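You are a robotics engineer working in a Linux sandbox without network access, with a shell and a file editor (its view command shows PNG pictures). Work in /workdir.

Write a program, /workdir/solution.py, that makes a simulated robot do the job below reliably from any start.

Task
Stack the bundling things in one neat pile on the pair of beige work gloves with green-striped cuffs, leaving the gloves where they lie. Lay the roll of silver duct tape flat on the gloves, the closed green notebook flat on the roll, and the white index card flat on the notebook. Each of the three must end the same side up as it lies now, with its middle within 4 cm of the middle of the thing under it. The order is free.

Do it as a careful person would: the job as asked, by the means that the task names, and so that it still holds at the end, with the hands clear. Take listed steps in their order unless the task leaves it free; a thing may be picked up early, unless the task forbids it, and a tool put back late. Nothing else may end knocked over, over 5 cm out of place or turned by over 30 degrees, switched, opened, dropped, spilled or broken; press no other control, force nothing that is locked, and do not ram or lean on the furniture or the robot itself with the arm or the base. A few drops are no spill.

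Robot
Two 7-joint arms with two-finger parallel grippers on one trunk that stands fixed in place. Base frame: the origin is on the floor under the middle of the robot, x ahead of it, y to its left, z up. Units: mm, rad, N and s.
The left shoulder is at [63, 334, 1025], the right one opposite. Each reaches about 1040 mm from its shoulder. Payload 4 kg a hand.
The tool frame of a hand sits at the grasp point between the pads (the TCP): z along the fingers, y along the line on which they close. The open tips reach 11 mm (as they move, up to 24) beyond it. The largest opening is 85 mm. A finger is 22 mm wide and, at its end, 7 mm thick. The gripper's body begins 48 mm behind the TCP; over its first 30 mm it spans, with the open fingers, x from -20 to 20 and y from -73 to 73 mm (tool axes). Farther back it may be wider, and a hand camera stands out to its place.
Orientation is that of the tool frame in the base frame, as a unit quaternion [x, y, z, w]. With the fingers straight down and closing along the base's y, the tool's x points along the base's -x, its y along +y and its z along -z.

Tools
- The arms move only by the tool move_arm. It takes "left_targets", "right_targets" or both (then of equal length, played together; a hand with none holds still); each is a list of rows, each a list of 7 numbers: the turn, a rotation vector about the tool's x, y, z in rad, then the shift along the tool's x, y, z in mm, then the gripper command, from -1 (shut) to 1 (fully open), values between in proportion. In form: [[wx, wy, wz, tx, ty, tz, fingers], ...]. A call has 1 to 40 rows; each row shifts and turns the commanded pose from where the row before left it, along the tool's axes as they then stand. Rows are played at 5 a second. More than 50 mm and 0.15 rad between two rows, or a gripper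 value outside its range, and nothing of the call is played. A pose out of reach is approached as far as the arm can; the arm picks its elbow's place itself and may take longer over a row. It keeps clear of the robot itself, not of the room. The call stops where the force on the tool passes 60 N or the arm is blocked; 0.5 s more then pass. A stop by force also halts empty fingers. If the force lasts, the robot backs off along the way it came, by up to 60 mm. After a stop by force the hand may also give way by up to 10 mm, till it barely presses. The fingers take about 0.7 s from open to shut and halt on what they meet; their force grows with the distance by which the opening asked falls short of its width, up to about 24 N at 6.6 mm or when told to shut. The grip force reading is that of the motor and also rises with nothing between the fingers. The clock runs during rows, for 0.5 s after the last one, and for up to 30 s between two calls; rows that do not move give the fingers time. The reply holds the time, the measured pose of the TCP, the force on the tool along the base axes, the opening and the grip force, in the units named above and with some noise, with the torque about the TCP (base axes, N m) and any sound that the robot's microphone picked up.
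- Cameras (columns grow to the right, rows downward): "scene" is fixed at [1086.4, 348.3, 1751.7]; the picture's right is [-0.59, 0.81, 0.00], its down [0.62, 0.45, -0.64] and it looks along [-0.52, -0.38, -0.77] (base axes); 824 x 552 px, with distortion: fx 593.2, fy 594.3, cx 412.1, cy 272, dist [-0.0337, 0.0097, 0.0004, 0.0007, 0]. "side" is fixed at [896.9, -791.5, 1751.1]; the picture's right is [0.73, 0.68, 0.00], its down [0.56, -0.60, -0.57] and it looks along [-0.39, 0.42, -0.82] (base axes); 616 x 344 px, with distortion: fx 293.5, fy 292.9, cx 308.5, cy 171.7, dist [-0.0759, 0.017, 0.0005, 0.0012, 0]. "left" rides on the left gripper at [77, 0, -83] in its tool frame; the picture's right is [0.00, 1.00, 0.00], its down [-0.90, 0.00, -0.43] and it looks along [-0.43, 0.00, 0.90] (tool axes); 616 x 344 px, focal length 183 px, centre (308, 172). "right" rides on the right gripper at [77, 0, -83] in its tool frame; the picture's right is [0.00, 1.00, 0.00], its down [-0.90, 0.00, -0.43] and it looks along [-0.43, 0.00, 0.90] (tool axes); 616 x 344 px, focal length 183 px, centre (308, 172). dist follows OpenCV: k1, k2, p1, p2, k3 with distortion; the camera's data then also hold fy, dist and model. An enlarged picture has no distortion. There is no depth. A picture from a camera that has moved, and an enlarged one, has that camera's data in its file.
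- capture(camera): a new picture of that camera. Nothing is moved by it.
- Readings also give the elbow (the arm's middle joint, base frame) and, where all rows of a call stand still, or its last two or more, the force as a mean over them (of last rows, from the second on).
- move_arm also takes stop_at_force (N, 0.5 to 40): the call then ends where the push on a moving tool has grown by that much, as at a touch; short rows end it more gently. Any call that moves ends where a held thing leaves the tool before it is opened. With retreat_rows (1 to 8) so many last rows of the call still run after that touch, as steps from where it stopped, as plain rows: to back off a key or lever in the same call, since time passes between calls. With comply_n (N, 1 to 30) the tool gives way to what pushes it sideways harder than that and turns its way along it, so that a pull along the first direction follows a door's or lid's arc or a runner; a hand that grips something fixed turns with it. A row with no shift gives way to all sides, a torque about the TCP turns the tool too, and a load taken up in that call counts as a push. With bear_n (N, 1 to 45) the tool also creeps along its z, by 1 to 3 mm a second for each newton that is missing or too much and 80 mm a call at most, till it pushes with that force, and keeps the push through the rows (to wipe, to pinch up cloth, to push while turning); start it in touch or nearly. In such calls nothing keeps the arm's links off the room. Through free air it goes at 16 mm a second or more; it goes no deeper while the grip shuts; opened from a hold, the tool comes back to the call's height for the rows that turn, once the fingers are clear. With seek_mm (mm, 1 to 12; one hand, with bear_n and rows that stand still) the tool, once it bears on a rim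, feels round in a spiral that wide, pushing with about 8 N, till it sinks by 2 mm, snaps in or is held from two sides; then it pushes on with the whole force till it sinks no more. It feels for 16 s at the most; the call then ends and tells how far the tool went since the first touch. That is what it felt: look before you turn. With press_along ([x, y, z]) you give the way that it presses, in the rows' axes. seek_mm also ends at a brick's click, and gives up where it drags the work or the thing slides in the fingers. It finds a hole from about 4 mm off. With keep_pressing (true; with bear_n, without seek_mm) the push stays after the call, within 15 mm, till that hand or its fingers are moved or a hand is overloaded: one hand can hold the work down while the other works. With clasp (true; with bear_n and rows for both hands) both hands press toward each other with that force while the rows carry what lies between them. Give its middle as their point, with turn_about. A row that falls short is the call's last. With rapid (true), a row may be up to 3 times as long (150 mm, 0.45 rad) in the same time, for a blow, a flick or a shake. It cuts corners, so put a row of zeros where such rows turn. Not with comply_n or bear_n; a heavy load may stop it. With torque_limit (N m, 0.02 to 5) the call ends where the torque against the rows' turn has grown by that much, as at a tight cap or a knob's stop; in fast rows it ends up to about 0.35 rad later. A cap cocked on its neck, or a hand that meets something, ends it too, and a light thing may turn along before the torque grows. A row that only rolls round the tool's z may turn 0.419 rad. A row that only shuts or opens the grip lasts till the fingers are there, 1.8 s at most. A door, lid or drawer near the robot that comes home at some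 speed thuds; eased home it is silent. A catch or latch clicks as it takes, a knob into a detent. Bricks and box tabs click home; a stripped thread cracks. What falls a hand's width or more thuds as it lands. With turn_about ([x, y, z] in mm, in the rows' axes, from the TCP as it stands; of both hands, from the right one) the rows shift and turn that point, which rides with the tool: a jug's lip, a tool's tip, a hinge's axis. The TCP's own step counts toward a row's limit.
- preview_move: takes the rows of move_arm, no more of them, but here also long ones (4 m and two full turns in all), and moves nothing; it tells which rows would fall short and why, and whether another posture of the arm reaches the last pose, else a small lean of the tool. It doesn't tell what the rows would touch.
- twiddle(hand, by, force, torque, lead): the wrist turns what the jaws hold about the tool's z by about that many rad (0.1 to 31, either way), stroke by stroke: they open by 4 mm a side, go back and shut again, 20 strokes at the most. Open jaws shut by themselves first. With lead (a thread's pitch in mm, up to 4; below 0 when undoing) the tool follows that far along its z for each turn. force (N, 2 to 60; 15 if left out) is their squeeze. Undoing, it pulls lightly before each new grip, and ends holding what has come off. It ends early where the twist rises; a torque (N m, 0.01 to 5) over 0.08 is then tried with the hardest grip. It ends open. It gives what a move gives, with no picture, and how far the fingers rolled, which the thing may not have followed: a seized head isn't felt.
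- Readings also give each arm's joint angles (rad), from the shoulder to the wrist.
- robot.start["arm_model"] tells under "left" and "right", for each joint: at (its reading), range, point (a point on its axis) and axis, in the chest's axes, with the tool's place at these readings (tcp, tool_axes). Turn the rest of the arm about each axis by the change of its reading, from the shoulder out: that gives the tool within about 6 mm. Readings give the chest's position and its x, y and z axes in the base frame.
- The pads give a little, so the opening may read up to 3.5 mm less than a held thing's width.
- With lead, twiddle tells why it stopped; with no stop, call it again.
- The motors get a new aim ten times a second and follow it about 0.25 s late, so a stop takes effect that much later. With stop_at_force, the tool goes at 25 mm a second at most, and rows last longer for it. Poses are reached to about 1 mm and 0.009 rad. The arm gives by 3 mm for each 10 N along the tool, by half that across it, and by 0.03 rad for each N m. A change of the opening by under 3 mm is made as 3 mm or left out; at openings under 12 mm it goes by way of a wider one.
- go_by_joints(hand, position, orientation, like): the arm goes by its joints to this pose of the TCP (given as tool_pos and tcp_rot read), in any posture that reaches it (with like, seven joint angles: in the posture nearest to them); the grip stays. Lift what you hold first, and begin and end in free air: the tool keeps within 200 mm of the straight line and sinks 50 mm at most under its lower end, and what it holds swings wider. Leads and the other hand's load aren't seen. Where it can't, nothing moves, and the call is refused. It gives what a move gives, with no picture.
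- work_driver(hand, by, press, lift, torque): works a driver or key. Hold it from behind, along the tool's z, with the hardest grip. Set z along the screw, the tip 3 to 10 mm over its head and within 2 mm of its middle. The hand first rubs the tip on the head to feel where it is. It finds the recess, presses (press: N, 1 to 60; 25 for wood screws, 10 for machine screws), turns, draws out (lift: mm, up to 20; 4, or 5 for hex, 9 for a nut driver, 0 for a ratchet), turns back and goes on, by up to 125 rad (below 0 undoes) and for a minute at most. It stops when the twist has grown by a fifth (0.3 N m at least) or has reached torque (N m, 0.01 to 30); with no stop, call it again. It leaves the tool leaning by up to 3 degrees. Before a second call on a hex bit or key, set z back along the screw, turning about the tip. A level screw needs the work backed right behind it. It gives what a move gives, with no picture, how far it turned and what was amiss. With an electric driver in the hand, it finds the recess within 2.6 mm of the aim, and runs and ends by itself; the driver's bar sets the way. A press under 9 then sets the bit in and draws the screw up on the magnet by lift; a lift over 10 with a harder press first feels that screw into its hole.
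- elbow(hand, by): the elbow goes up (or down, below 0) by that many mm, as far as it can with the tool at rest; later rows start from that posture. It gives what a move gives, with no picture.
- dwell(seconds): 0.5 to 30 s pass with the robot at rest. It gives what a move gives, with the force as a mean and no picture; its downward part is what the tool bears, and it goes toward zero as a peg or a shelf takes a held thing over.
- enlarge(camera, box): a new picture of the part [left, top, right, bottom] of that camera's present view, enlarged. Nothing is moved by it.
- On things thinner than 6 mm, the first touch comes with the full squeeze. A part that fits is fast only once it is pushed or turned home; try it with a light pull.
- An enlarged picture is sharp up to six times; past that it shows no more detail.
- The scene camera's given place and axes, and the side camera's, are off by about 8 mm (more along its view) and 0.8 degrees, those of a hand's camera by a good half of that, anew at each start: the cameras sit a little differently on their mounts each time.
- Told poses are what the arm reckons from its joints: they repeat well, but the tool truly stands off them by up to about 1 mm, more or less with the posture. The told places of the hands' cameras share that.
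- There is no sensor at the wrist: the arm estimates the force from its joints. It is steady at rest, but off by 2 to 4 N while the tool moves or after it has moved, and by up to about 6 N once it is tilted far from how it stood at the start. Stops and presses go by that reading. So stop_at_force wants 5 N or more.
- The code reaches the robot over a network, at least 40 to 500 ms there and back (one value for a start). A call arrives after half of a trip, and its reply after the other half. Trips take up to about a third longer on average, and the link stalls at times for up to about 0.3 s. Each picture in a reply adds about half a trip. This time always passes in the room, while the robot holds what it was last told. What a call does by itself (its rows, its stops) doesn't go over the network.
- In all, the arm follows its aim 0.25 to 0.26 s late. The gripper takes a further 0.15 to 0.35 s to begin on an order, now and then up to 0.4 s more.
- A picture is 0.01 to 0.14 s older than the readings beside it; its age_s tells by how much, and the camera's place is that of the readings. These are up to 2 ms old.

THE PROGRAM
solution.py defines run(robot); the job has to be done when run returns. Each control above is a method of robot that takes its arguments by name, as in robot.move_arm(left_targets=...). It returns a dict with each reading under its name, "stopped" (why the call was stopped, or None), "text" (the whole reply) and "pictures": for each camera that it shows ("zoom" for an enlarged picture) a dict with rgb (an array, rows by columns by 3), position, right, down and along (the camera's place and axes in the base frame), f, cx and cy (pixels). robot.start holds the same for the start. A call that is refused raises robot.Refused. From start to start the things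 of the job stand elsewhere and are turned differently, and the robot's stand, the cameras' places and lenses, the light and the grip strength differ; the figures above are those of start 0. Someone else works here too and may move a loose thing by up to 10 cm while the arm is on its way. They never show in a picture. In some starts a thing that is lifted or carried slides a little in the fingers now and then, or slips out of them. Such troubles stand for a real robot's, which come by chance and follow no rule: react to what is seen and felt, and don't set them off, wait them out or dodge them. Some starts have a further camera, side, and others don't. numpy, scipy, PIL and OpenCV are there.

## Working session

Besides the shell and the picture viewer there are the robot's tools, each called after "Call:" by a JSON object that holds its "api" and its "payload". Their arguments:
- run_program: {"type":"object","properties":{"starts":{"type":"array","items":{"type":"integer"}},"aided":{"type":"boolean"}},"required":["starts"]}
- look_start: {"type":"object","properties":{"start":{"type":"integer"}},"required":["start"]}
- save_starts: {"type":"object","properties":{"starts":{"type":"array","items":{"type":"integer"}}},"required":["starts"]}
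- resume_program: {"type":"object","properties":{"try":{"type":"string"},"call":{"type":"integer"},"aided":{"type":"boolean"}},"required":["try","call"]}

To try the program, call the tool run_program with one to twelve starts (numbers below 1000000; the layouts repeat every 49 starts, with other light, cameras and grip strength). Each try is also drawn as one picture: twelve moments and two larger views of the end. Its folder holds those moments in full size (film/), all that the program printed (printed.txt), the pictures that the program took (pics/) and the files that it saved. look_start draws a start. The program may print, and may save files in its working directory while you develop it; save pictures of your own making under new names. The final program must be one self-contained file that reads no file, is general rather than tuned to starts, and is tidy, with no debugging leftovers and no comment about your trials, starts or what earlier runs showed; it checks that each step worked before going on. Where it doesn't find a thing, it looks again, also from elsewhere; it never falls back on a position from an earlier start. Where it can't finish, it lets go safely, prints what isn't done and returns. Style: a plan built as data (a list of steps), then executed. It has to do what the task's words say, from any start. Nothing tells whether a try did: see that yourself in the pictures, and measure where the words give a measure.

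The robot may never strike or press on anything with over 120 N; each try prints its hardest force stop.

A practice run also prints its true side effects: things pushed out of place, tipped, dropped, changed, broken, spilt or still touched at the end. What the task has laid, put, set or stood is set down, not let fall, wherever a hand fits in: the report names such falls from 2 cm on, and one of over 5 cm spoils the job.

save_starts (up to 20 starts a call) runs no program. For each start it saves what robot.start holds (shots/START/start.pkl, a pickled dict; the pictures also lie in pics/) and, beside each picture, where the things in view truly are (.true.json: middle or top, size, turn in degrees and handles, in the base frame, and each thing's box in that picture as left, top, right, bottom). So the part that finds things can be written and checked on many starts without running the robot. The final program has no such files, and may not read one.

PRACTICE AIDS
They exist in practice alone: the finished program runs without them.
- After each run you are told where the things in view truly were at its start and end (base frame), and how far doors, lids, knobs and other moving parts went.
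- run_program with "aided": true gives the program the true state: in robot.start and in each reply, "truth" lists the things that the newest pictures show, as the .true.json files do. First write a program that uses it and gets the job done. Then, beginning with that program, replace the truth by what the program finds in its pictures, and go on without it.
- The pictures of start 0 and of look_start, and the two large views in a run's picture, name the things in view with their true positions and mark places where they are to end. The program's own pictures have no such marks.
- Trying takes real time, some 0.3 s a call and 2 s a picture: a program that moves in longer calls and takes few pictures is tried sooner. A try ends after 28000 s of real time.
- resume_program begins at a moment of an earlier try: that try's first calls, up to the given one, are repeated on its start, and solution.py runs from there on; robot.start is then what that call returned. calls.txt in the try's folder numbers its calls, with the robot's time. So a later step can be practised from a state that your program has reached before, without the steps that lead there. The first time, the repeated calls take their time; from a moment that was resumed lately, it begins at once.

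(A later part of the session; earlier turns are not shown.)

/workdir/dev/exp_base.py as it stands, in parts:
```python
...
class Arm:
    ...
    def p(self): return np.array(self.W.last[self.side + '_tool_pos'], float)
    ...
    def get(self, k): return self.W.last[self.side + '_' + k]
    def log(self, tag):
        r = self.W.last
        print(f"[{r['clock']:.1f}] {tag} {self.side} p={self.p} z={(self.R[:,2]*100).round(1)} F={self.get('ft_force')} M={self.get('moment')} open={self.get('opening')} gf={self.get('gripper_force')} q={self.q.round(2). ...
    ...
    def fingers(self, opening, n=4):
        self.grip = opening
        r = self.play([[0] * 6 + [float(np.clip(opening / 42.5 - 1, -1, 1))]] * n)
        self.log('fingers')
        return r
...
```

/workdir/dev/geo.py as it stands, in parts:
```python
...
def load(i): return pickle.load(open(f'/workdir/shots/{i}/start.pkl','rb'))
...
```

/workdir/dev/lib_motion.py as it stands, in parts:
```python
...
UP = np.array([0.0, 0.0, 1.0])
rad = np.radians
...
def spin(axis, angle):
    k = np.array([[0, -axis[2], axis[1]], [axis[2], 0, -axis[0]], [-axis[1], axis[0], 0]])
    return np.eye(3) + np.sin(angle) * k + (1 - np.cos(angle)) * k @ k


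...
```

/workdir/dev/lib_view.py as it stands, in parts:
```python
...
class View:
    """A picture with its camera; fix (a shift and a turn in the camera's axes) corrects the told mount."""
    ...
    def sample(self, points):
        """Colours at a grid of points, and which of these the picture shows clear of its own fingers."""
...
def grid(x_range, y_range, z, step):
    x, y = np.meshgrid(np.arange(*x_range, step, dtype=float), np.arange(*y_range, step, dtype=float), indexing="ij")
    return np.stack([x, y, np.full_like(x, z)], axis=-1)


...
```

```bash
cd /workdir; cat dev/exp_base.py; cat dev/e2.py; cat dev/c1.py; cat dev/e4.py
```

```text
np.set_printoptions(precision=1, suppress=True, linewidth=170)
DOWN = np.array([0, 0.5, 0, 1.4, 0, 1.2, 0])
LEVEL = np.array([-1.0, 1.4, 0, 1.7, 1.8, -1.5, 1.6])

class Arm:
    def __init__(self, W, side):
        self.W, self.side = W, side
        self.robot = W.robot
        self.chain = Chain(W.first, side)
        self.grip = W.last[side + '_opening']
        self.s = 1 if side == 'right' else -1
    @property
    def p(self): return np.array(self.W.last[self.side + '_tool_pos'], float)
    @property
    def R(self): return Rot.from_quat(self.W.last[self.side + '_tcp_rot']).as_matrix()
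    @property
    def q(self): return np.array(self.W.last[self.side + '_joint angles'], float)
    def get(self, k): return self.W.last[self.side + '_' + k]
    def log(self, tag):
        r = self.W.last
        print(f"[{r['clock']:.1f}] {tag} {self.side} p={self.p} z={(self.R[:,2]*100).round(1)} F={self.get('ft_force')} M={self.get('moment')} open={self.get('opening')} gf={self.get('gripper_force')} q={self.q.round(2).tolist()} stop={r['stopped']}")
    def rows(self, p, R, step, turn, opening, p0=None, R0=None):
        p0 = self.p if p0 is None else p0
        R0 = self.R if R0 is None else R0
        w = Rot.from_matrix(R0.T @ R).as_rotvec()
        n = max(1, int(np.ceil(max(np.linalg.norm(p - p0) / step, np.linalg.norm(w) / turn))))
        g = float(np.clip(opening / 42.5 - 1, -1, 1))
        return [[*(w / n), *((R0 @ Rot.from_rotvec(w * k / n).as_matrix()).T @ (p - p0) / n), g] for k in range(n)]
    def play(self, rows, **kw):
        for i in range(0, len(rows), 40):
            r = self.W.take(self.robot.move_arm(**{self.side + '_targets': [[float(v) for v in x] for x in rows[i:i + 40]]}, **kw))
            if r['stopped']: break
        return r
    def move(self, p, R=None, step=35, turn=0.12, opening=None, tag='', **kw):
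        if opening is not None: self.grip = opening
        p = np.array(p, float)
        R = self.R if R is None else R
        r = self.play(self.rows(p, R, step, turn, self.grip), **kw)
        self.log(f'{tag} move err={self.p - p} {np.degrees(Rot.from_matrix(self.R @ R.T).as_rotvec())}')
        return r
    def fingers(self, opening, n=4):
        self.grip = opening
        r = self.play([[0] * 6 + [float(np.clip(opening / 42.5 - 1, -1, 1))]] * n)
        self.log('fingers')
        return r
    def joints(self, p, R, seed):
        p = np.array(p, float)
        q = self.chain.solve(p, R, seed)

        r = self.W.take(self.robot.go_by_joints(hand=self.side, position=p.tolist(), orientation=Rot.from_matrix(R).as_quat().tolist(), like=q.tolist()))
        self.log(f'joints err={self.p - p}')
        return r

class World:
    def __init__(self, robot):
        import pickle
        self.robot = robot
        self.first = robot.start if 'arm_model' in robot.start else pickle.load(open('/workdir/shots/0/start.pkl','rb'))
        self.last = dict(robot.start)
        self.T = {}
        self.take(robot.start)
        self.L, self.R = Arm(self, 'left'), Arm(self, 'right')
    def take(self, r):
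        self.last.update(r)
        for t in r.get('truth', []) or []:
            self.T[t['name']] = t
        return r
    def show(self, *names):
        for n in names:
            t = self.T[n]; print('   TRUE', n, t['centre'], t.get('yaw'), t.get('tilt'), t.get('foot_top_z'))
    def c(self, n): return np.array(self.T[n]['centre'], float)
    def snap(self, cam='scene'):
        return self.take(self.robot.capture(camera=cam))

def wrap(a, period): return (a + period / 2) % period - period / 2

def drag(W, arm, name, long_off, top, goal, gyaw, opening, force, step):
    for it in range(5):
        W.snap(arm.side); W.snap(); W.show(name)
        c = W.c(name); yaw = W.T[name]['yaw'] + long_off
        dyaw = wrap(gyaw - yaw, 180)
        if abs(c[0] - goal[0]) < 3 and abs(c[1] - goal[1]) < 30 and abs(dyaw) < 6: return
        u = np.array([np.cos(rad(yaw)), np.sin(rad(yaw))])
        h0 = wrap(yaw - 90 + dyaw / 2, 180) - dyaw / 2 if name == 'bundle card' else -dyaw / 2
        A0, A1 = hand_axes(rad(h0), 0), hand_axes(rad(h0 + dyaw), 0)
        arm.move([c[0], c[1], top + 45], A0, opening=opening)
        arm.move([c[0], c[1], top + 10], A0, stop_at_force=6)
        arm.move([goal[0], goal[1], arm.p[2]], A1, step=step, turn=0.08, bear_n=force)
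        arm.move(arm.p + [0, 0, 100])

def run(robot):
    W = World(robot); R, L = W.R, W.L
    R.joints([480, -450, 1000], hand_axes(0, rad(25)), DOWN)
    L.joints([480, 400, 1000], hand_axes(0, rad(25)), DOWN)
    A = hand_axes(rad(0), rad(28))
    off = np.array([0, 48, 0])
    for k in range(2):
        W.snap(); W.show('duct tape')
        tape, gl = W.c('duct tape'), W.c('work gloves')
        g = np.array([*tape[:2], 768 - 8]) + off
        R.move(g - A[:, 2] * 70, A, opening=50)
    W.snap('right')
    R.move(g, A, stop_at_force=10)
    R.fingers(0, 3)
    W.snap('right'); W.show('duct tape')
    R.move(g + [0, 0, 50], A, step=15)
    W.take(robot.dwell(seconds=1)); R.log('dwell')
    W.snap('right'); W.show('duct tape')
    h = np.array([*gl[:2], g[2] + 50]) + off
    R.move(h, A, step=25)
    W.snap('right'); W.show('duct tape')
    R.move(h - [0, 0, 40], A, stop_at_force=6)
    W.snap(); W.show('duct tape')
    R.fingers(45)
    R.move(R.p - A[:, 2] * 90, A)
    W.snap('right'); W.show('duct tape', 'work gloves')
    E = 490
    drag(W, R, 'notebook', 90, 733, (E + 42, -480), 40, 40, 12, 10)
    drag(W, L, 'bundle card', 0, 722, (E + 22, 380), -40, 40, 10, 10)
    # level grip
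    A = hand_axes(rad(40), rad(90), rad(-90)); hd = A[:, 2]
    W.snap(); c = W.c('notebook')
    g = np.array([c[0], c[1], 727]) - hd * (73 + 24)
    R.joints(g - hd * 70 + [0, 0, 130], A, LEVEL)
    W.snap('right'); W.snap()
    R.move(g - hd * 70, A, opening=45)
    W.snap('right')
    R.move(g + hd * 20, A, stop_at_force=6)
    print('tip corner x', R.p[0] + hd[0] * 22 + 11 * abs(hd[1]))
    W.snap('right'); W.snap(); W.show('notebook')
    R.move(R.p - hd * 5, A)
    R.fingers(0, 3)
    W.snap('right'); W.show('notebook')
    R.move(R.p + [0, 0, 30], A, step=10)
    W.take(robot.dwell(seconds=1)); R.log('dwell')
    W.snap('right'); W.snap(); W.show('notebook')
    R.move([R.p[0], R.p[1], 830], A, step=15)
    W.snap('right'); W.snap(); W.show('notebook', 'duct tape')
    d = W.c('duct tape') - W.c('notebook'); d[2] = 0
    R.move(R.p + d, A, step=20)
    W.snap('right'); W.snap(); W.show('notebook', 'duct tape')
    R.move(R.p - [0, 0, 40], A, stop_at_force=5)
    W.snap('right'); W.snap(); W.show('notebook', 'duct tape')
    R.fingers(32)
    W.snap('right'); W.show('notebook')
    R.move(R.p - hd * 55, A, step=15)
    R.move(R.p + [0, 0, 80], A)
    W.snap('right'); W.snap(); W.show('notebook', 'duct tape', 'work gloves')
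    R.move([400, -500, 900], A)
    # card
    A = hand_axes(rad(-40), rad(90), rad(90)); hd = A[:, 2]
    W.snap(); c = W.c('bundle card')
    g = np.array([c[0], c[1], 721]) - hd * (45 + 24)
    L.joints(g - hd * 60 + [0, 0, 130], A, LEVEL)
    W.snap('left')
    L.move(g - hd * 50, A, opening=35)
    L.move(g + hd * 15, A, stop_at_force=6)
    print('tip corner x', L.p[0] + hd[0] * 23 + 11 * abs(hd[1]))
    L.move(L.p - hd * 4, A)
    W.snap('left'); W.show('bundle card')
    L.fingers(0, 3)
    W.snap('left'); W.show('bundle card')
    L.move([L.p[0], L.p[1], 835], A, step=15)
    W.snap('left'); W.snap(); W.show('bundle card')
    off = W.c('bundle card') - L.p
    nb = W.c('notebook'); top = W.T['notebook']['foot_top_z'][1]
    hh = wrap(W.T['notebook']['yaw'] + 50, 180) - 50
    A = hand_axes(rad(hh), rad(90), rad(90)); hd = A[:, 2]
    g = np.array([nb[0], nb[1], 835]) - hd * (77.5 + 4 + 24)
    L.move(g, A, step=20)
    W.snap('left'); W.snap(); W.show('bundle card', 'notebook')
    L.move([g[0], g[1], top + 3], A, step=8)
    W.snap('left'); W.snap(); W.show('bundle card', 'notebook')
    L.fingers(25)
    W.snap('left'); W.show('bundle card', 'notebook')
    L.move(L.p - hd * 35, A, step=10)
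    L.fingers(0)
    L.move([g[0], g[1], top + 4], A, step=5)
    W.snap('left'); W.snap(); W.show('bundle card', 'notebook')
    L.move(L.p - hd * 40, A, step=10)
    L.move(L.p + [0, 0, 100], A)
    W.snap('left'); W.snap(); W.show('bundle card', 'notebook')
exec(open('/workdir/dev/lib_motion.py').read()); exec(open('/workdir/dev/lib_view.py').read())
import pickle,glob,time
np.set_printoptions(precision=1,suppress=True,linewidth=150)
FIX={}; rows=[]
for f in sorted(glob.glob('/workdir/runs/007_*/data.pkl')):
    D={t+('' if t[:3]=='cal' else '|'+str(i)):(p,T) for i,(t,k,p,T) in enumerate(pickle.load(open(f,'rb')))}
    for side,s in (('right',-1),('left',1)):
        t0=time.time()
        fix,n,good=calibrate([D[f'cal{k}{side}'][0] for k in range(4)],(440,980),(s*350-500,s*350+500))
        FIX[f,side]=fix
        print(f[14:26],side,fix[:3],np.degrees(fix[3:]).round(2).tolist(),n,round(good,2),round(time.time()-t0,1))
    ims=[]
    for key,(p,T) in D.items():
        if key[:4]!='zoom': continue
        name=key[4:].split('|')[0]; i=int(key.split('|')[1])
        side='right' if i<10 else 'left'
        if name=='work gloves' and side=='left': continue
        t=T[name]; v=View(p,FIX[f,side]); a=rad(t['yaw']); 
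        h={'notebook':120,'duct tape':75,'work gloves':150,'bundle card':75}[name]
        G=grid((-h,h),(-h,h),t['foot_top_z'][1]-(5 if name=='work gloves' else 0),h/100)
        P=G@spin(UP,a).T+[*t['centre'][:2],0]
        im=v.sample(P)[0][:,:,::-1].astype(np.uint8).copy()
        sx,sy=np.array(t['size'][:2])/2/h*100
        if name=='duct tape': cv2.circle(im,(100,100),int(round(sx)),(255,0,255),1)
        else: cv2.rectangle(im,(int(round(100-sy)),int(round(100-sx))),(int(round(100+sy)),int(round(100+sx))),(255,0,255),1)
        ims.append(im)
    rows.append(np.vstack(ims))
cv2.imwrite('/workdir/dev/o.png',np.hstack(rows))
pickle.dump(FIX,open('/workdir/dev/fix.pkl','wb'))

def run(robot):
    import pickle, builtins
    Arm.log = lambda *a: None
    W = World(robot); R, L = W.R, W.L
    data = []
    def keep(tag, r):
        for k, p in r['pictures'].items():
            data.append((tag, k, p, dict(W.T)))
    def zoom(arm, pic, c, half):
        d = np.array([[c[0] + a, c[1] + b, c[2]] for a in (-half, half) for b in (-half, half)]) - pic['position']
        z = d @ pic['along']; u = pic['cx'] + pic['f'] * (d @ pic['right']) / z; v = pic['cy'] + pic['f'] * (d @ pic['down']) / z
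        box = [int(max(0, u.min())), int(max(0, v.min())), int(min(616, u.max())), int(min(344, v.max()))]
        return W.take(robot.enlarge(camera=arm.side, box=box))
    def pose(cam, h, t):
        A = hand_axes(h, t)
        return np.array(cam, float) - A @ [77, 0, -83], A
    for arm in (R, L):
        arm.joints(*pose([560, -380 * arm.s, 1200], 0, rad(20)), DOWN)
    for arm in (R, L):
        s = arm.s
        keep('cal0' + arm.side, W.snap(arm.side))
        for k, (p, h, t) in enumerate([([660, -260, 1100], 70, 8), ([700, -440, 1050], 0, 8), ([660, -380, 1100], -70, 8)]):
            arm.move(*pose(np.array(p) * [1, s, 1], rad(h * s), rad(t)), step=45, turn=0.14)
            keep(f'cal{k + 1}' + arm.side, W.snap(arm.side))
        for n in (['notebook', 'duct tape', 'work gloves'] if s > 0 else ['bundle card', 'work gloves']):
            c = W.c(n)
            d = c - arm.chain.shoulder; h = np.clip(np.arctan2(d[1], d[0]), -.6, .6)
            back = max(20, np.hypot(*d[:2]) - 700, c[0] - 780)
            al = np.arctan2(back, 330)
            arm.move(*pose(c + [-back * np.cos(h), -back * np.sin(h), 330], h, al + rad(8)), step=45, turn=0.14)
            r = W.snap(arm.side); keep('near' + n, r)
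            keep('zoom' + n, zoom(arm, r['pictures'][arm.side], W.c(n), 160 if n in ('notebook', 'work gloves') else 110))
        arm.move(*pose([560, -380 * arm.s, 1200], 0, rad(20)), step=45, turn=0.14)
    pickle.dump(data, open('data.pkl', 'wb'))
```

View /workdir/start0/pics/000_scene.png

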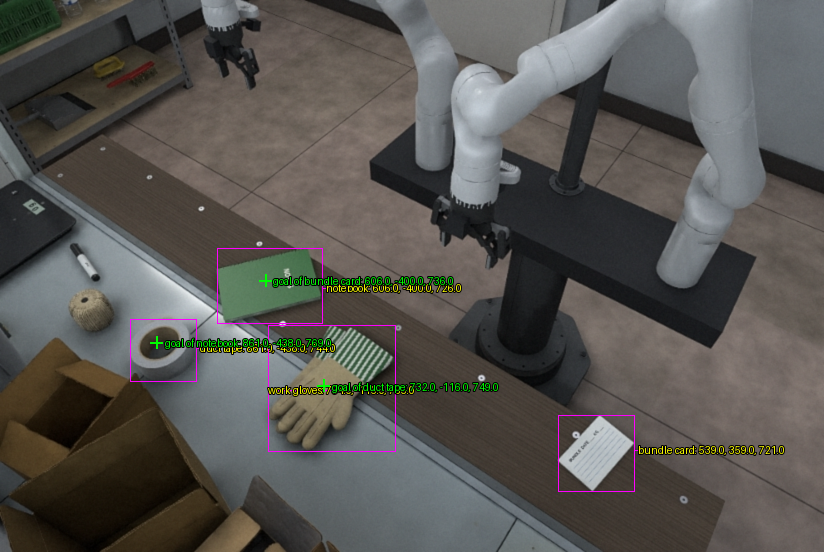

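```bash
cd /workdir/dev; cat > m1.py <<'EOF'
import pickle,glob,cv2,numpy as np
rows=[]
for f in sorted(glob.glob('/workdir/runs/007_*/data.pkl'))[:4]:
    D=pickle.load(open(f,'rb'))
    print([ (t,k) for t,k,p,T in D])
    ims=[p['rgb'] for t,k,p,T in D if t[:4] in('cal0','cal2')]
    rows.append(np.hstack([im[:220] for im in ims]))
cv2.imwrite('o.png',cv2.resize(np.vstack(rows)[:,:,::-1],None,fx=0.8,fy=0.8,interpolation=cv2.INTER_AREA))
print(D[0][3])
EOF
python m1.py | tail -2
```

```text
[('cal0right', 'right'), ('cal1right', 'right'), ('cal2right', 'right'), ('cal3right', 'right'), ('nearnotebook', 'right'), ('zoomnotebook', 'zoom'), ('nearduct tape', 'right'), ('zoomduct tape', 'zoom'), ('nearwork gloves', 'right'), ('zoomwork gloves', 'zoom'), ('cal0left', 'left'), ('cal1left', 'left'), ('cal2left', 'left'), ('cal3left', 'left'), ('nearbundle card', 'left'), ('zoombundle card', 'zoom'), ('nearwork gloves', 'left'), ('zoomwork gloves', 'zoom')]
{'duct tape': {'name': 'duct tape', 'centre': [825.0, -470.0, 744.0], 'size': [115.0, 115.0, 48.0], 'yaw': 92.0, 'tilt': 0, 'foot_top_z': [720.0, 768.0]}, 'work gloves': {'name': 'work gloves', 'centre': [864.0, -67.0, 733.0], 'size': [270.0, 161.0, 26.0], 'yaw': -82.0, 'tilt': 0, 'foot_top_z': [720.0, 746.0]}, 'notebook': {'name': 'notebook', 'centre': [612.0, -558.0, 726.0], 'size': [155.0, 210.0, 13.0], 'yaw': -155.0, 'tilt': 0, 'foot_top_z': [720.0, 733.0]}, 'bundle card': {'name': 'bundle card', 'centre': [836.0, 555.0, 721.0], 'size': [127.0, 76.0, 2.0], 'yaw': -100.0, 'tilt': 0, 'foot_top_z': [720.0, 722.0]}}
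```

View /workdir/dev/o.png

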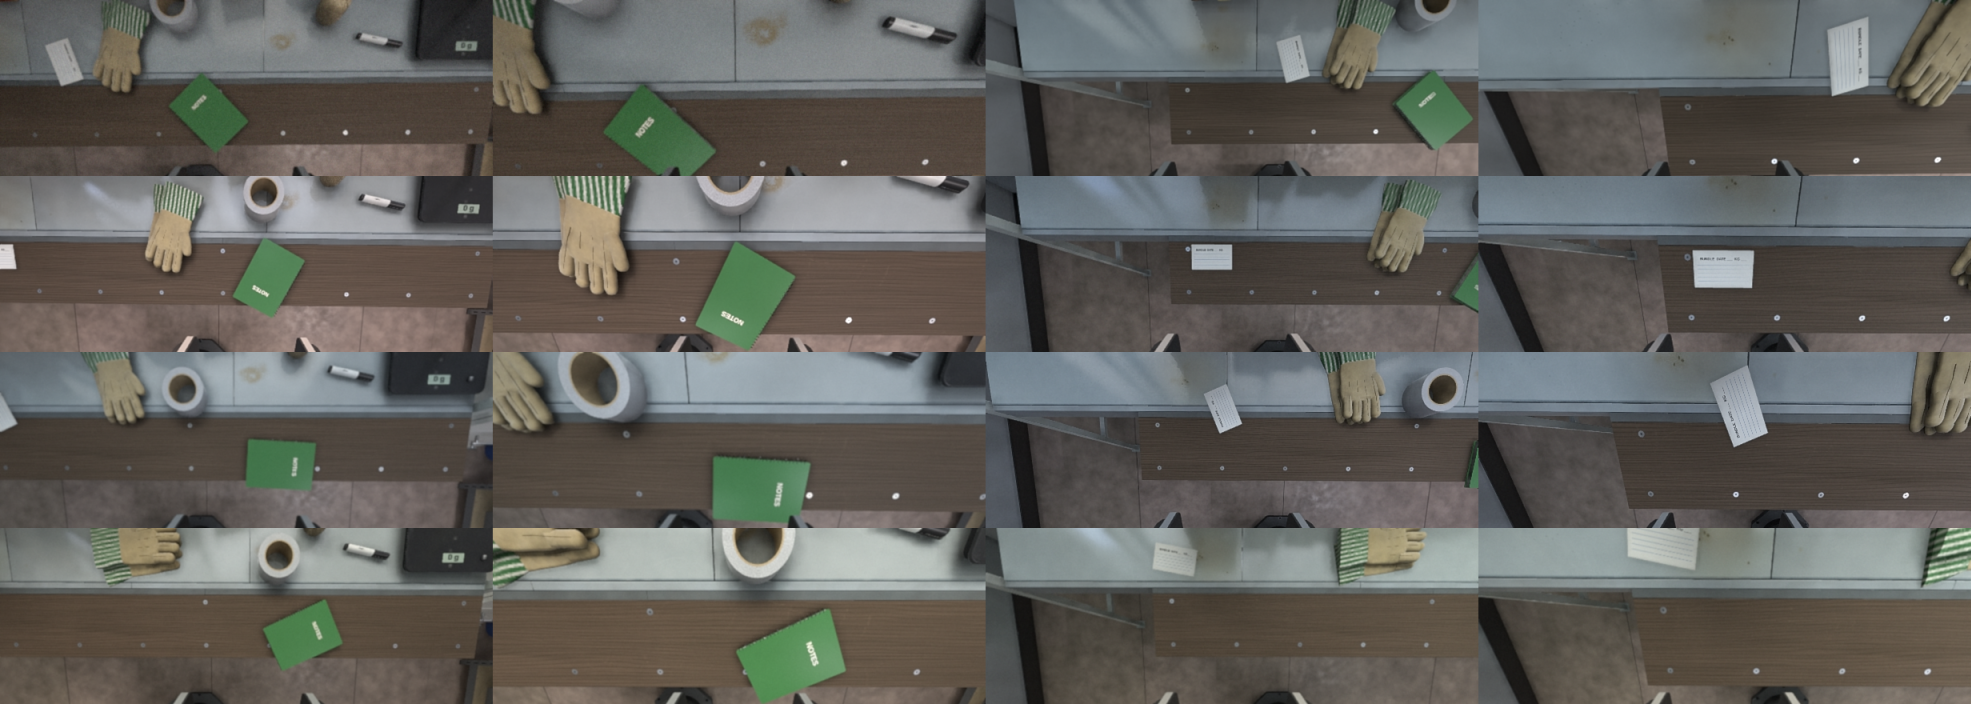

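```bash
cd /workdir/dev; cat geo.py | head -40; cat tab.py; python - <<'EOF'
import json,glob
T={}
for f in glob.glob('/workdir/shots/0/pics/*.true.json'):
    d=json.load(open(f))
    print(f,type(d), list(d)[:3] if isinstance(d,dict) else [x['name'] for x in d])
EOF
```

```text
import numpy as np,cv2,pickle,json,glob
def project(p,P):
    d=P-p['position']; z=d@p['along']; z=np.where(z>1,z,np.nan)
    x=d@p['right']/z; y=d@p['down']/z
    if 'dist' in p and p['dist'] is not None:
        k1,k2,p1,p2,k3=p['dist']; r2=x*x+y*y
        g=1+k1*r2+k2*r2*r2+k3*r2**3
        x,y=x*g+2*p1*x*y+p2*(r2+2*x*x), y*g+p1*(r2+2*y*y)+2*p2*x*y
    return np.stack([p['cx']+p['f']*x,p['cy']+p.get('fy',p['f'])*y],-1)
def ortho(p,z=720,x0=-150,x1=1350,y0=-1200,y1=1000,s=2):
    X,Y=np.meshgrid(np.arange(x1,x0,-s),np.arange(y1,y0,-s),indexing='ij')
    uv=np.nan_to_num(project(p,np.stack([X,Y,np.full_like(X,z)],-1).astype(float)),nan=-10).astype(np.float32)
    return cv2.remap(p['rgb'],uv[...,0]-.5,uv[...,1]-.5,cv2.INTER_LINEAR)
def load(i): return pickle.load(open(f'/workdir/shots/{i}/start.pkl','rb'))
def truth(i):
    T={}
    for f in glob.glob(f'/workdir/shots/{i}/pics/*.true.json'):
        for t in json.load(open(f))['things']: T[t['name']]=t
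    return T
import json,pickle,glob,numpy as np
for i in range(40):
    T={}
    for f in glob.glob(f'shots/{i}/pics/*.true.json'):
        for t in json.load(open(f))['things']: T[t['name']]=t
    d=pickle.load(open(f'shots/{i}/start.pkl','rb'))
    s=f'{i:2d} '
    for n in ['work gloves','duct tape','notebook','bundle card']:
        t=T.get(n)
        s+= f"{n[:4]} {t['centre'][0]:4.0f} {t['centre'][1]:5.0f} {t['centre'][2]:3.0f} {t['yaw']:5.0f} | " if t else n+' none|'
    print(s,'L',np.round(d['left_tool_pos']),'R',np.round(d['right_tool_pos']),d['chest position'][2],list(d['pictures'])[3:], set(tuple(T[n]['size']) for n in T if 'size' in T[n])-{(115.0, 115.0, 48.0),(270.0, 161.0, 26.0),(155.0, 210.0, 13.0),(127.0, 76.0, 2.0)})
names=set()
for f in glob.glob(f'shots/*/pics/*.true.json'):
    for t in json.load(open(f))['things']: names.add(t['name'])
print(names)
/workdir/shots/0/pics/000_side.true.json <class 'dict'> ['time_s', 'things']
/workdir/shots/0/pics/000_scene.true.json <class 'dict'> ['time_s', 'things']
/workdir/shots/0/pics/000_right.true.json <class 'dict'> ['time_s', 'things']
/workdir/shots/0/pics/000_left.true.json <class 'dict'> ['time_s', 'things']
```

```bash
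cd /workdir/dev; cat > m2.py <<'EOF'
exec(open('/workdir/dev/lib_motion.py').read()); exec(open('/workdir/dev/lib_view.py').read())
import pickle,glob
np.set_printoptions(precision=0,suppress=True,linewidth=200)
FIX=pickle.load(open('fix.pkl','rb'))
acc=[]
for f in sorted(glob.glob('/workdir/runs/007_*/data.pkl')):
    D=pickle.load(open(f,'rb'))
    def col(i,name,pts,z):
        t=D[i][3][name]; v=View(D[i][2],FIX[f,'right' if i<10 else 'left'])
        P=np.c_[pts,np.full(len(pts),z)]@spin(UP,rad(t['yaw'])).T+[*t['centre'][:2],0]
        return np.median(v.sample(P[None])[0][0],axis=0)
    box=lambda a,b,c,d: grid((a,b),(c,d),0,3)[...,:2].reshape(-1,2)
    ring=lambda r: r*np.c_[np.cos(np.arange(60)*.105),np.sin(np.arange(60)*.105)]
    v=View(D[2][2]); 
    print(f[14:26].ljust(12),'nb',col(5,'notebook',box(-50,50,-80,40),733),'tape',col(7,'duct tape',ring(49),768),col(7,'duct tape',ring(32),768),'gl',col(9,'work gloves',box(-30,40,-30,30),740),'cuff',col(9,'work gloves',box(-120,-70,-40,40),740),'card',col(15,'bundle card',box(-50,50,-30,30),722),'ref',np.percentile(D[2][2]['rgb'][:190].reshape(-1,3),[30,85],axis=0).ravel())
    t=D[17][3]['work gloves']; v=View(D[17][2],FIX[f,'left'])
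    P=grid((-170,170),(-130,130),738,1.0)@spin(UP,rad(t['yaw'])).T+[*t['centre'][:2],0]
    acc.append(v.sample(P)[0])
m=np.median(acc,axis=0).astype(np.uint8)
m=cv2.resize(m,None,fx=2,fy=2)
for k in range(-150,151,50):
    cv2.line(m,(0,(k+170)*2),(12,(k+170)*2),(255,0,255),1); cv2.putText(m,str(k),(14,(k+170)*2+4),0,.4,(255,255,0))
for k in range(-100,101,50):
    cv2.line(m,((k+130)*2,0),((k+130)*2,12),(255,0,255),1); cv2.putText(m,str(k),((k+130)*2-8,26),0,.4,(255,255,0))
cv2.imwrite('o.png',m[:,:,::-1])
EOF
python m2.py
```

```text
007_start1/d nb [59. 99. 61.] tape [110. 110. 112.] [46. 43. 40.] gl [115. 102.  78.] cuff [69. 79. 67.] card [174. 181. 182.] ref [ 77.  70.  60. 128. 133. 135.]
007_start15/ nb [ 88. 139.  91.] tape [175. 171. 177.] [72. 61. 49.] gl [184. 162. 127.] cuff [111. 127. 104.] card [176. 185. 191.] ref [ 95.  82.  73. 166. 165. 167.]
007_start22/ nb [ 59. 104.  66.] tape [157. 164. 172.] [57. 57. 50.] gl [132. 124.  99.] cuff [78. 92. 82.] card [149. 156. 164.] ref [ 82.  75.  67. 154. 166. 174.]
007_start26/ nb [ 82. 141.  82.] tape [175. 177. 173.] [61. 53. 39.] gl [168. 151. 110.] cuff [110. 128. 102.] card [162. 166. 161.] ref [ 98.  85.  70. 179. 186. 181.]
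007_start28/ nb [ 93. 160.  93.] tape [182. 187. 185.] [70. 64. 49.] gl [171. 157. 116.] cuff [ 84. 107.  81.] card [250. 253. 246.] ref [107.  95.  78. 174. 183. 181.]
007_start3/d nb [ 61. 106.  66.] tape [154. 163. 166.] [56. 51. 38.] gl [146. 138. 107.] cuff [ 89. 114.  94.] card [144. 151. 150.] ref [ 82.  88.  76. 130. 141. 142.]
007_start31/ nb [ 94. 178. 110.] tape [236. 250. 253.] [80. 73. 58.] gl [229. 220. 176.] cuff [141. 178. 150.] card [134. 136. 138.] ref [127. 123. 107. 231. 251. 250.]
007_start34/ nb [52. 94. 62.] tape [106. 116. 122.] [40. 44. 42.] gl [125. 122.  96.] cuff [66. 91. 75.] card [187. 191. 188.] ref [ 71.  71.  67. 120. 135. 141.]
007_start37/ nb [54. 97. 62.] tape [147. 159. 165.] [31. 28. 24.] gl [119. 114.  91.] cuff [67. 85. 72.] card [158. 158. 157.] ref [ 66.  62.  54. 125. 140. 145.]
007_start8/d nb [ 67. 115.  68.] tape [157. 159. 158.] [53. 48. 39.] gl [135. 121.  89.] cuff [84. 97. 79.] card [128. 122. 112.] ref [ 73.  65.  54. 132. 138. 137.]
```

View /workdir/dev/o.png

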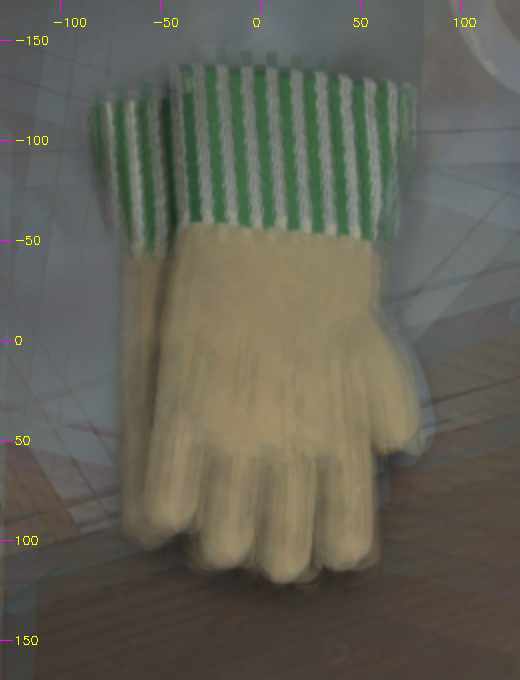

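```bash
cd /workdir/dev; cat > p1_base.py <<'EOF'
"""Pile the duct tape, the notebook and the index card on the work gloves.

The tape is carried by its wall. The notebook and the card cannot be pinched where they lie, so each is slid part
way over the bench's front edge and taken by its faces with a level hand.

Lengths are in mm and angles in rad. Places on the bench are complex numbers, x + iy in the base frame.
"""
from dataclasses import dataclass
from functools import partial
from itertools import combinations, product
from typing import Callable, NamedTuple

import cv2
import numpy as np
from numpy.lib.stride_tricks import sliding_window_view
from scipy.optimize import least_squares
from scipy.spatial.transform import Rotation as Rot

BENCH = 720.0
UP = np.array([0.0, 0.0, 1.0])
rad = np.radians


class Trouble(Exception):
    """A step did not go as it should."""


def unit(angle):
    return np.exp(1j * angle)


def wrap(angle, period=2 * np.pi):
    return (angle + period / 2) % period - period / 2


def flat(point):
    return point[..., 0] + 1j * point[..., 1]


def at(place, z):
    return np.stack(np.broadcast_arrays(np.real(place), np.imag(place), z), axis=-1).astype(float)


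def ramp(value, low, high):
    return np.clip((value - low) / (high - low), 0, 1)


def lattice(corner, opposite, step):
    return np.arange(corner.real, opposite.real, step)[:, None] + 1j * np.arange(corner.imag, opposite.imag, step)


def box(length, width):
    return np.array([1 + 1j, -1 + 1j, -1 - 1j, 1 - 1j]).real * length / 2 + 0.5j * width * np.array([1, 1, -1, -1])


def circle(radius, count=36):
    return radius * unit(np.arange(count) * 2 * np.pi / count)


def outline(corners, step=8):
    """Points along a closed polygon, and its direction at each."""
    points, directions = [], []
    for a, b in zip(corners, np.roll(corners, -1)):
        count = max(1, round(abs(b - a) / step))
        points.extend(a + (b - a) * (np.arange(count) + 0.5) / count)
        directions.extend([np.angle(b - a)] * count)
    return np.array(points), np.array(directions)

EOF
cat > p2_things.py <<'EOF'

# ---------------------------------------------------------------- the things

class Cue(NamedTuple):
    """Points of a thing at which a picture should (or, with a weight below 0, should not) show a feature."""
    feature: str
    points: np.ndarray
    weight: float
    directions: np.ndarray = None


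def edge_cue(corners, weight):
    points, directions = outline(corners)
    return Cue("edge", points, weight, directions)


def rim_cue(feature, corners, weight):
    return Cue(feature, outline(corners, 14)[0], weight)


def area_cue(feature, corner, opposite, weight):
    return Cue(feature, lattice(corner, opposite, 14).ravel(), weight)


@dataclass(frozen=True, eq=False)
class Thing:
    """Its size, the turn after which it looks the same, and its looks from above, with x along its length."""
    name: str
    length: float
    width: float
    height: float
    period: float
    cues: tuple


class Pose(NamedTuple):
    place: complex
    yaw: float
    top: float
    fit: float = 1.0


GLOVE_SHAPE = np.array([-120 - 82j, -45 - 66j, 98 - 68j, 118 - 10j, 113 + 56j, 58 + 58j, 45 + 80j, -15 + 60j,
                        -52 + 58j, -126 + 74j, -136 - 40j])
GLOVES = Thing("gloves", 270, 161, 26, 2 * np.pi, (
    area_cue("striped", -118 - 60j, -60 + 55j, 0.25), area_cue("tan", -42 - 42j, 100 + 52j, 0.25),
    rim_cue("tan", GLOVE_SHAPE + 12 * unit(np.angle(GLOVE_SHAPE)), -0.15),
    rim_cue("striped", GLOVE_SHAPE + 16 * unit(np.angle(GLOVE_SHAPE)), -0.15), edge_cue(GLOVE_SHAPE, 0.2)))
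TAPE = Thing("tape", 115, 115, 48, rad(5), (
    Cue("pale", circle(48), 0.25), Cue("pale", circle(32), -0.25), edge_cue(circle(57.5), 0.2),
    edge_cue(circle(38.5), 0.3)))
NOTEBOOK = Thing("notebook", 210, 148, 13, np.pi, (
    rim_cue("green", box(196, 134), 0.25), rim_cue("green", box(228, 166), -0.25), edge_cue(box(210, 148), 0.5)))
CARD = Thing("card", 127, 76, 2, np.pi, (
    area_cue("pale", -56 - 28j, 57 + 29j, 0.25), edge_cue(box(127, 76), 0.75)))

EOF
cat > p3_see.py <<'EOF'

# ---------------------------------------------------------------- seeing

def blur(image, sigma):
    return cv2.GaussianBlur(image, (0, 0), sigma)


class View:
    """A picture with its camera. fix, a shift and a turn in the camera's axes, corrects the mount as told;
    opening is that of the fingers in the picture, if it shows any."""

    def __init__(self, picture, fix=np.zeros(6), opening=None):
        self.picture, self.opening = picture, opening
        told = np.column_stack([picture["right"], picture["down"], picture["along"]])
        self.origin = picture["position"] + told @ fix[:3]
        self.axes = told @ Rot.from_rotvec(fix[3:]).as_matrix()
        self.focal = np.array([picture["f"], picture.get("fy", picture["f"])])
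        self.centre = np.array([picture["cx"], picture["cy"]])

    def slopes(self, points):
        d = (points - self.origin) @ self.axes
        return d[..., :2] / np.maximum(d[..., 2:], 1.0)

    def cast(self, slopes, z):
        rays = slopes @ self.axes[:, :2].T + self.axes[:, 2]
        return self.origin + rays * (z - self.origin[2]) / rays[..., 2:]

    def grain(self, z):
        """About the width that a pixel covers at this height."""
        return max(self.origin[2] - z, 50) / self.focal[0]

    def sample(self, places, z, step):
        """The colours at a lattice of places, and which of them are in the picture and clear of the fingers."""
        slopes = self.slopes(at(places, z))
        k1, k2 = self.picture.get("dist", (0, 0))[:2]
        r2 = np.minimum(np.sum(slopes ** 2, axis=-1, keepdims=True), 4.0)
        pixels = (self.centre + self.focal * slopes * (1 + k1 * r2 + k2 * r2 ** 2) - 0.5).astype(np.float32)
        rgb = blur(self.picture["rgb"].astype(np.float32), max(0.3, 0.4 * step / self.grain(z)))
        seen = np.all((pixels > 0.5) & (pixels < np.array(rgb.shape[1::-1]) - 1.5), axis=-1)
        if self.opening is not None:
            beside = np.maximum(np.abs(slopes[..., 0]) - 0.14 - self.opening / 220, 0)
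            seen &= slopes[..., 1] < 0.08 + 0.6 * beside
        return cv2.remap(rgb, pixels, None, cv2.INTER_LINEAR, borderMode=cv2.BORDER_REPLICATE), seen


def features(view, places, z, step):
    """Maps from -1 to 1 of the colours that tell the things apart, and of edges as doubled directions."""
    colours, seen = view.sample(places, z, step)
    rgb = view.picture["rgb"]
    white = np.percentile(rgb[:len(rgb) // 2].mean(axis=2), 90) + 5
    red, green, blue = np.moveaxis(colours, -1, 0)
    light = colours.mean(axis=2) + 10
    greenness = np.minimum(green - red, green - blue) / light
    maps = {
        "green": ramp(greenness, 0.15, 0.3),
        "striped": ramp(blur(greenness, 4 / step), 0.04, 0.11),
        "tan": ramp((green - blue) / white, 0.08, 0.14) * ramp(greenness, 0.1, 0.03),
        "pale": ramp(light / white, 0.5, 0.7) * ramp(np.ptp(colours, axis=2) / light, 0.3, 0.18),
    }
    maps = {name: ((2 * value - 1) * seen).astype(np.float32) for name, value in maps.items()}
    width = max(step, view.grain(z)) / step
    dx, dy = np.gradient(blur(np.log(colours + 10), 0.7 * width), axis=(0, 1))
    slope = (dx + 1j * dy) * width
    reach = 2 * round(2 * width) + 1
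    strongest = cv2.dilate(np.mean(np.abs(slope) ** 2, axis=2), np.ones((reach, reach)))
    maps["edge"] = (-np.mean(slope ** 2, axis=2) / (strongest + 0.012 ** 2) * seen).astype(np.complex64)
    return maps, seen.astype(np.float32)


def match(view, thing, top, corner, opposite, step, yaws):
    """The pose, with its middle between two corners, that best explains the picture."""
    margin = int(max(np.abs(cue.points).max() for cue in thing.cues) / step) + 2
    places = lattice(corner - margin * step * (1 + 1j), opposite + margin * step * (1 + 1j), step)
    maps, seen = features(view, places, top, step)
    inner = places[margin:-margin, margin:-margin]

    def mean_of(image, points, factors=1.0):
        cells = np.round(points / step + margin * (1 + 1j))
        values = sliding_window_view(image, inner.shape)[cells.real.astype(int), cells.imag.astype(int)]
        return np.tensordot(np.broadcast_to(factors, len(points)).astype(values.dtype), values, 1).real / len(points)

    best, best_score = None, 0.0
    for yaw in yaws:
        score, shown = 0.0, 0.0
        for cue in thing.cues:
            points = cue.points * unit(yaw)
            share = mean_of(seen, points)
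            if cue.feature == "edge":
                agreement = 1.8 * mean_of(maps["edge"], points, unit(-2 * (cue.directions + yaw))) - 0.5 * share
            else:
                agreement = mean_of(maps[cue.feature], points)
            score, shown = score + cue.weight * agreement, shown + abs(cue.weight) * share
        score = score / np.sqrt(np.maximum(shown, 0.4))
        cell = np.unravel_index(np.argmax(score), score.shape)
        if score[cell] > best_score:
            best_score = score[cell]
            best = Pose(inner[cell], yaw, top, best_score / np.sqrt(max(shown[cell], 0.4)))
    return best


def search(view, thing, top, corner, opposite, yaws=None):
    """A coarse match and then a fine one."""
    yaws = np.arange(0, thing.period, rad(5)) if yaws is None else yaws
    pose = match(view, thing, top, corner, opposite, 4.0, yaws)
    if pose is None or thing is GLOVES:
        return pose
    return match(view, thing, top, pose.place - 6 - 6j, pose.place + 7 + 7j, 1.0, pose.yaw + rad(np.arange(-4, 5)))

EOF
cat > f1.py <<'EOF'
for n in ('p1_base','p2_things','p3_see'): exec(open(f'/workdir/dev/{n}.py').read())
import pickle,glob,time,sys
FIX=pickle.load(open('fix.pkl','rb'))
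NAMES={'work gloves':GLOVES,'duct tape':TAPE,'notebook':NOTEBOOK,'bundle card':CARD}
def true_pose(t,th):
    c=complex(*t['centre'][:2]); y=rad(t['yaw'])
    if th is NOTEBOOK: c+=3.5*unit(y); y+=np.pi/2
    return c,y
for name in sys.argv[1:]:
  name=[n for n in NAMES if name in n][0]; th=NAMES[name]; print(name)
  for f in sorted(glob.glob('/workdir/runs/007_*/data.pkl')):
    D=pickle.load(open(f,'rb')); s=f[18:25].ljust(8); t0=time.time()
    for i in {'work gloves':(0,10,8,16,12),'duct tape':(0,2,6,7,10),'notebook':(0,1,4,5,10),'bundle card':(10,12,14,15,0)}[name]:
        tag,k,p,T=D[i]; v=View(p,FIX[f,'right' if i<10 else 'left'],85)
        c,y=true_pose(T[name],th)
        r=search(v,th,720+th.height-(8 if th is GLOVES else 0),440-850j,1000+700j)
        s+=f'|{tag[:4]} '+('none'.ljust(22) if r is None else f'{(r.place-c).real:5.0f}{(r.place-c).imag:6.0f}{np.degrees(wrap(r.yaw-y,th.period)):5.0f} {r.fit:5.2f}')
    print(s,round(time.time()-t0,1))
EOF
python f1.py tape card note gloves
```

```text
duct tape
start1/ |cal0    -4    -2    2  0.87|cal2   -30  -420    0  0.33|near     1     1    0  0.78|zoom     1     2    0  0.68|cal0     1     1   -1  0.89 0.2
start15 |cal0    -4     4    2  0.64|cal2    -4     4   -1  0.70|near    -1     1    1  0.62|zoom    -1     1   -1  0.60|cal0   -35    93    2  0.52 0.2
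start22 |cal0     1     0    0  0.90|cal2     0     0    0  0.87|near     1     0    0  0.84|zoom     1     0    0  0.81|cal0    -1     1    0  0.89 0.2
start26 |cal0     0     1   -0  0.77|cal2     1     0   -2  0.81|near     0     0    1  0.81|zoom     1     0   -0  0.79|cal0   105   262    2  0.11 0.2
start28 |cal0    -3     0   -0  0.85|cal2    -3     0   -0  0.79|near    -2     0   -0  0.83|zoom    -2     0    2  0.73|cal0   -32    93   -0  0.47 0.2
start3/ |cal0    -5    -5    0  0.54|cal2     3   -12    0  0.33|near     3     6    2  0.41|zoom     1     7   -1  0.44|cal0    -2     3    1  0.87 0.2
start31 |cal0    -3    -2   -1  0.56|cal2    -3    -5    0  0.47|near    -1    -2   -1  0.50|zoom    -2    -1   -1  0.51|cal0   131   154    0  0.16 0.2
start34 |cal0    -8    -4    0  0.66|cal2    -9    -9    2  0.83|near     0    -2    0  0.56|zoom    -2    -2    1  0.54|cal0     2    -5    0  0.87 0.2
start37 |cal0     0     1   -1  0.85|cal2     0     0   -1  0.85|near     0     1    2  0.84|zoom     0     1   -1  0.82|cal0    -2     0   -0  0.86 0.2
start8/ |cal0    -2     1   -1  0.76|cal2    -1    -3    2  0.58|near     2     1    2  0.65|zoom     1     1    2  0.58|cal0    -2     1    1  0.84 0.2
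bundle card
start1/ |cal0     0     0    0  0.93|cal2     0     0    0  0.97|near     0     0    0  0.89|zoom     0     0    0  0.93|cal0    -6   -10    1  0.97 1.0
start15 |cal0     1    -1    0  0.89|cal2     1    -1    0  0.91|near     1    -1    0  0.92|zoom     1    -1    0  1.06|cal0    -6   -31    0  1.09 1.1
start22 |cal0    -1     0   -1  0.89|cal2    -1     0   -1  0.95|near    -1     0   -1  0.96|zoom    -1     0    0  0.96|cal0     1     0    0  0.98 1.0
start26 |cal0     0     0    0  0.94|cal2     0     1    0  1.03|near     0     1    0  1.01|zoom     0     1    0  0.93|cal0     5  -904  -80  0.50 1.0
start28 |cal0     1     1   -0  0.80|cal2     1     1   -0  0.83|near     1     1   -0  0.89|zoom     1     1   -0  0.94|cal0     0    -1   -0  0.90 1.0
start3/ |cal0    -1     0    1  0.94|cal2    -1     0    0  0.89|near    -1     0    0  0.88|zoom    -1    -1    0  0.83|cal0   -25   -37    2  0.43 1.0
start31 |cal0    -1     0   -1  0.81|cal2    -1     0    0  0.89|near    -1     0    0  0.89|zoom    -1     0    0  0.88|cal0    11 -1277   73  0.42 1.0
start34 |cal0     2     0    0  0.60|cal2   244  -180   42  0.43|near     3     0    0  0.53|zoom     3     0    0  0.47|cal0    -7   -28    1  0.90 1.1
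start37 |cal0     1    -2   -1  0.88|cal2     0    -3   -1  0.99|near     0    -2   -1  0.92|zoom     1    -2   -1  0.97|cal0  -349 -1232   83  0.71 1.0
start8/ |cal0    -2     0   -0  1.02|cal2  -133   152  -22  0.53|near    -2     0   -0  1.07|zoom    -2     0   -0  0.97|cal0   -13   -15    1  0.92 1.0
notebook
start1/ |cal0     1    -1    1  0.78|cal1     3     1    1  0.70|near     3     3    1  0.70|zoom     2     3    1  0.67|cal0    -0     3    1  0.79 2.7
start15 |cal0     0     3    1  0.75|cal1     4     6    0  0.80|near     2    -0    0  0.53|zoom    -3     2    0  0.54|cal0   -43   -11   90  0.66 2.7
start22 |cal0     2     1    0  0.95|cal1   -27    36   89  0.59|near     1    -0    0  0.94|zoom     1    -0    0  0.91|cal0    -1     4    0  0.43 2.7
start26 |cal0     2     1    0  0.90|cal1   238   276  -25  0.16|near     2     0    0  0.93|zoom     2    -1    0  0.86|cal0  -142   768  -25  0.19 2.7
start28 |cal0    -2     2   -0  0.80|cal1    69    91  -70  0.21|near    -2    -0   -0  0.86|zoom    -2    -0   -0  0.82|cal0   263  1010  -52  0.25 2.8
start3/ |cal0     4    12    2  0.53|cal1   281  -117   -4  0.26|near    -8     4    1  0.31|zoom    -4     8    2  0.36|cal0   -26  1068   46  0.16 2.7
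start31 |cal0     2     3    0  0.92|cal1   146    89   86  0.20|near     1    -4    0  0.61|zoom     1    -4    0  0.62|cal0   202   847   18  0.14 2.6
start34 |cal0     3    15    2  0.52|cal1    -4   601  -41  0.11|near    -6     4    1  0.44|zoom    -1     3    1  0.42|cal0   231  1074   48  0.19 2.5
start37 |cal0     2     2    0  0.84|cal1   283   -21  -51  0.23|near     1     1    0  0.92|zoom     1     1    0  0.88|cal0  -142   999  -89  0.36 2.6
start8/ |cal0     1    -3    0  0.99|cal1     1     0    0  0.73|near     4     2    1  0.72|zoom     4     3    1  0.68|cal0    -1     3    0  0.95 2.5
work gloves
start1/ |cal0    -6   -12    1  0.72|cal0     6     0   -4  0.74|near     2     4    1  0.66|near     6     4    1  0.75|cal2    -6   -12  -14  0.73 7.1
start15 |cal0    -5   -11    1  0.59|cal0     7     1    1  0.66|near     3     9    1  0.65|near     7     1    1  0.76|cal2  -265   441  101  0.31 6.8
start22 |cal0    10   -10    1  0.72|cal0    -2    -2   11  0.60|near    10    -6   -4  0.70|near     6    -2    1  0.70|cal2   -14    10   -9  0.38 7.3
start26 |cal0    -4     5   -8  0.71|cal0    -4     5   -3  0.78|near    -4     5    2  0.68|near     0     5   -3  0.75|cal2   -12    21    2  0.60 7.4
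start28 |cal0    -6    -2    2  0.72|cal0   -10     6    7  0.72|near   -10    -2    2  0.73|near    -2    -2    2  0.74|cal2   -10    30    2  0.49 7.7
start3/ |cal0     5   -17   -1  0.78|cal0     5    -5   -1  0.77|near    -3     7    4  0.79|near     1    -5   -1  0.82|cal2     5    -5   -1  0.76 8.1
start31 |cal0     6   -20    3  0.50|cal0     6    -8   -2  0.66|near     2   -12    3  0.77|near     2    -8    3  0.79|cal2     6    20    8  0.57 7.5
start34 |cal0     0   -11    3  0.76|cal0     8   -11   -2  0.73|near    -4    -3    3  0.78|near     8     1    3  0.78|cal2  -104   573   93  0.28 7.1
start37 |cal0    -5    -5   -4  0.75|cal0     7     3    1  0.79|near     3    -5    1  0.75|near     3     3    1  0.74|cal2    -1    -1   -4  0.71 7.5
start8/ |cal0   -11    -9   -2  0.75|cal0    -3    -1   -2  0.41|near    -7    -1    3  0.73|near    -7    -1   -2  0.44|cal2     1    -5   -2  0.58 7.3
```

```bash
cd /workdir/dev; cat > m3.py <<'EOF'
for n in ('p1_base','p2_things','p3_see'): exec(open(f'/workdir/dev/{n}.py').read())
import pickle
FIX=pickle.load(open('fix.pkl','rb'))
rows=[]
for s in (34,28):
    f=f'/workdir/runs/007_start{s}/data.pkl'; D=pickle.load(open(f,'rb')); row=[]
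    for i in (10,14,15):
        tag,k,p,T=D[i]; v=View(p,FIX[f,'left'],85); c=complex(*T['bundle card']['centre'][:2])
        P=lattice(c-130-130j,c+130+130j,1.0)
        col,seen=v.sample(P,722,1.0); m,_=features(v,P,722,1.0)
        row+= [col[:,:,::-1], np.repeat(np.abs(m['edge'])[:,:,None]*255,3,2)]
    rows.append(np.hstack(row))
cv2.imwrite('o.png',np.vstack(rows))
EOF
python m3.py
```

```text
[ WARN:0@0.456] global loadsave.cpp:1063 imwrite_ Unsupported depth image for selected encoder is fallbacked to CV_8U.
```

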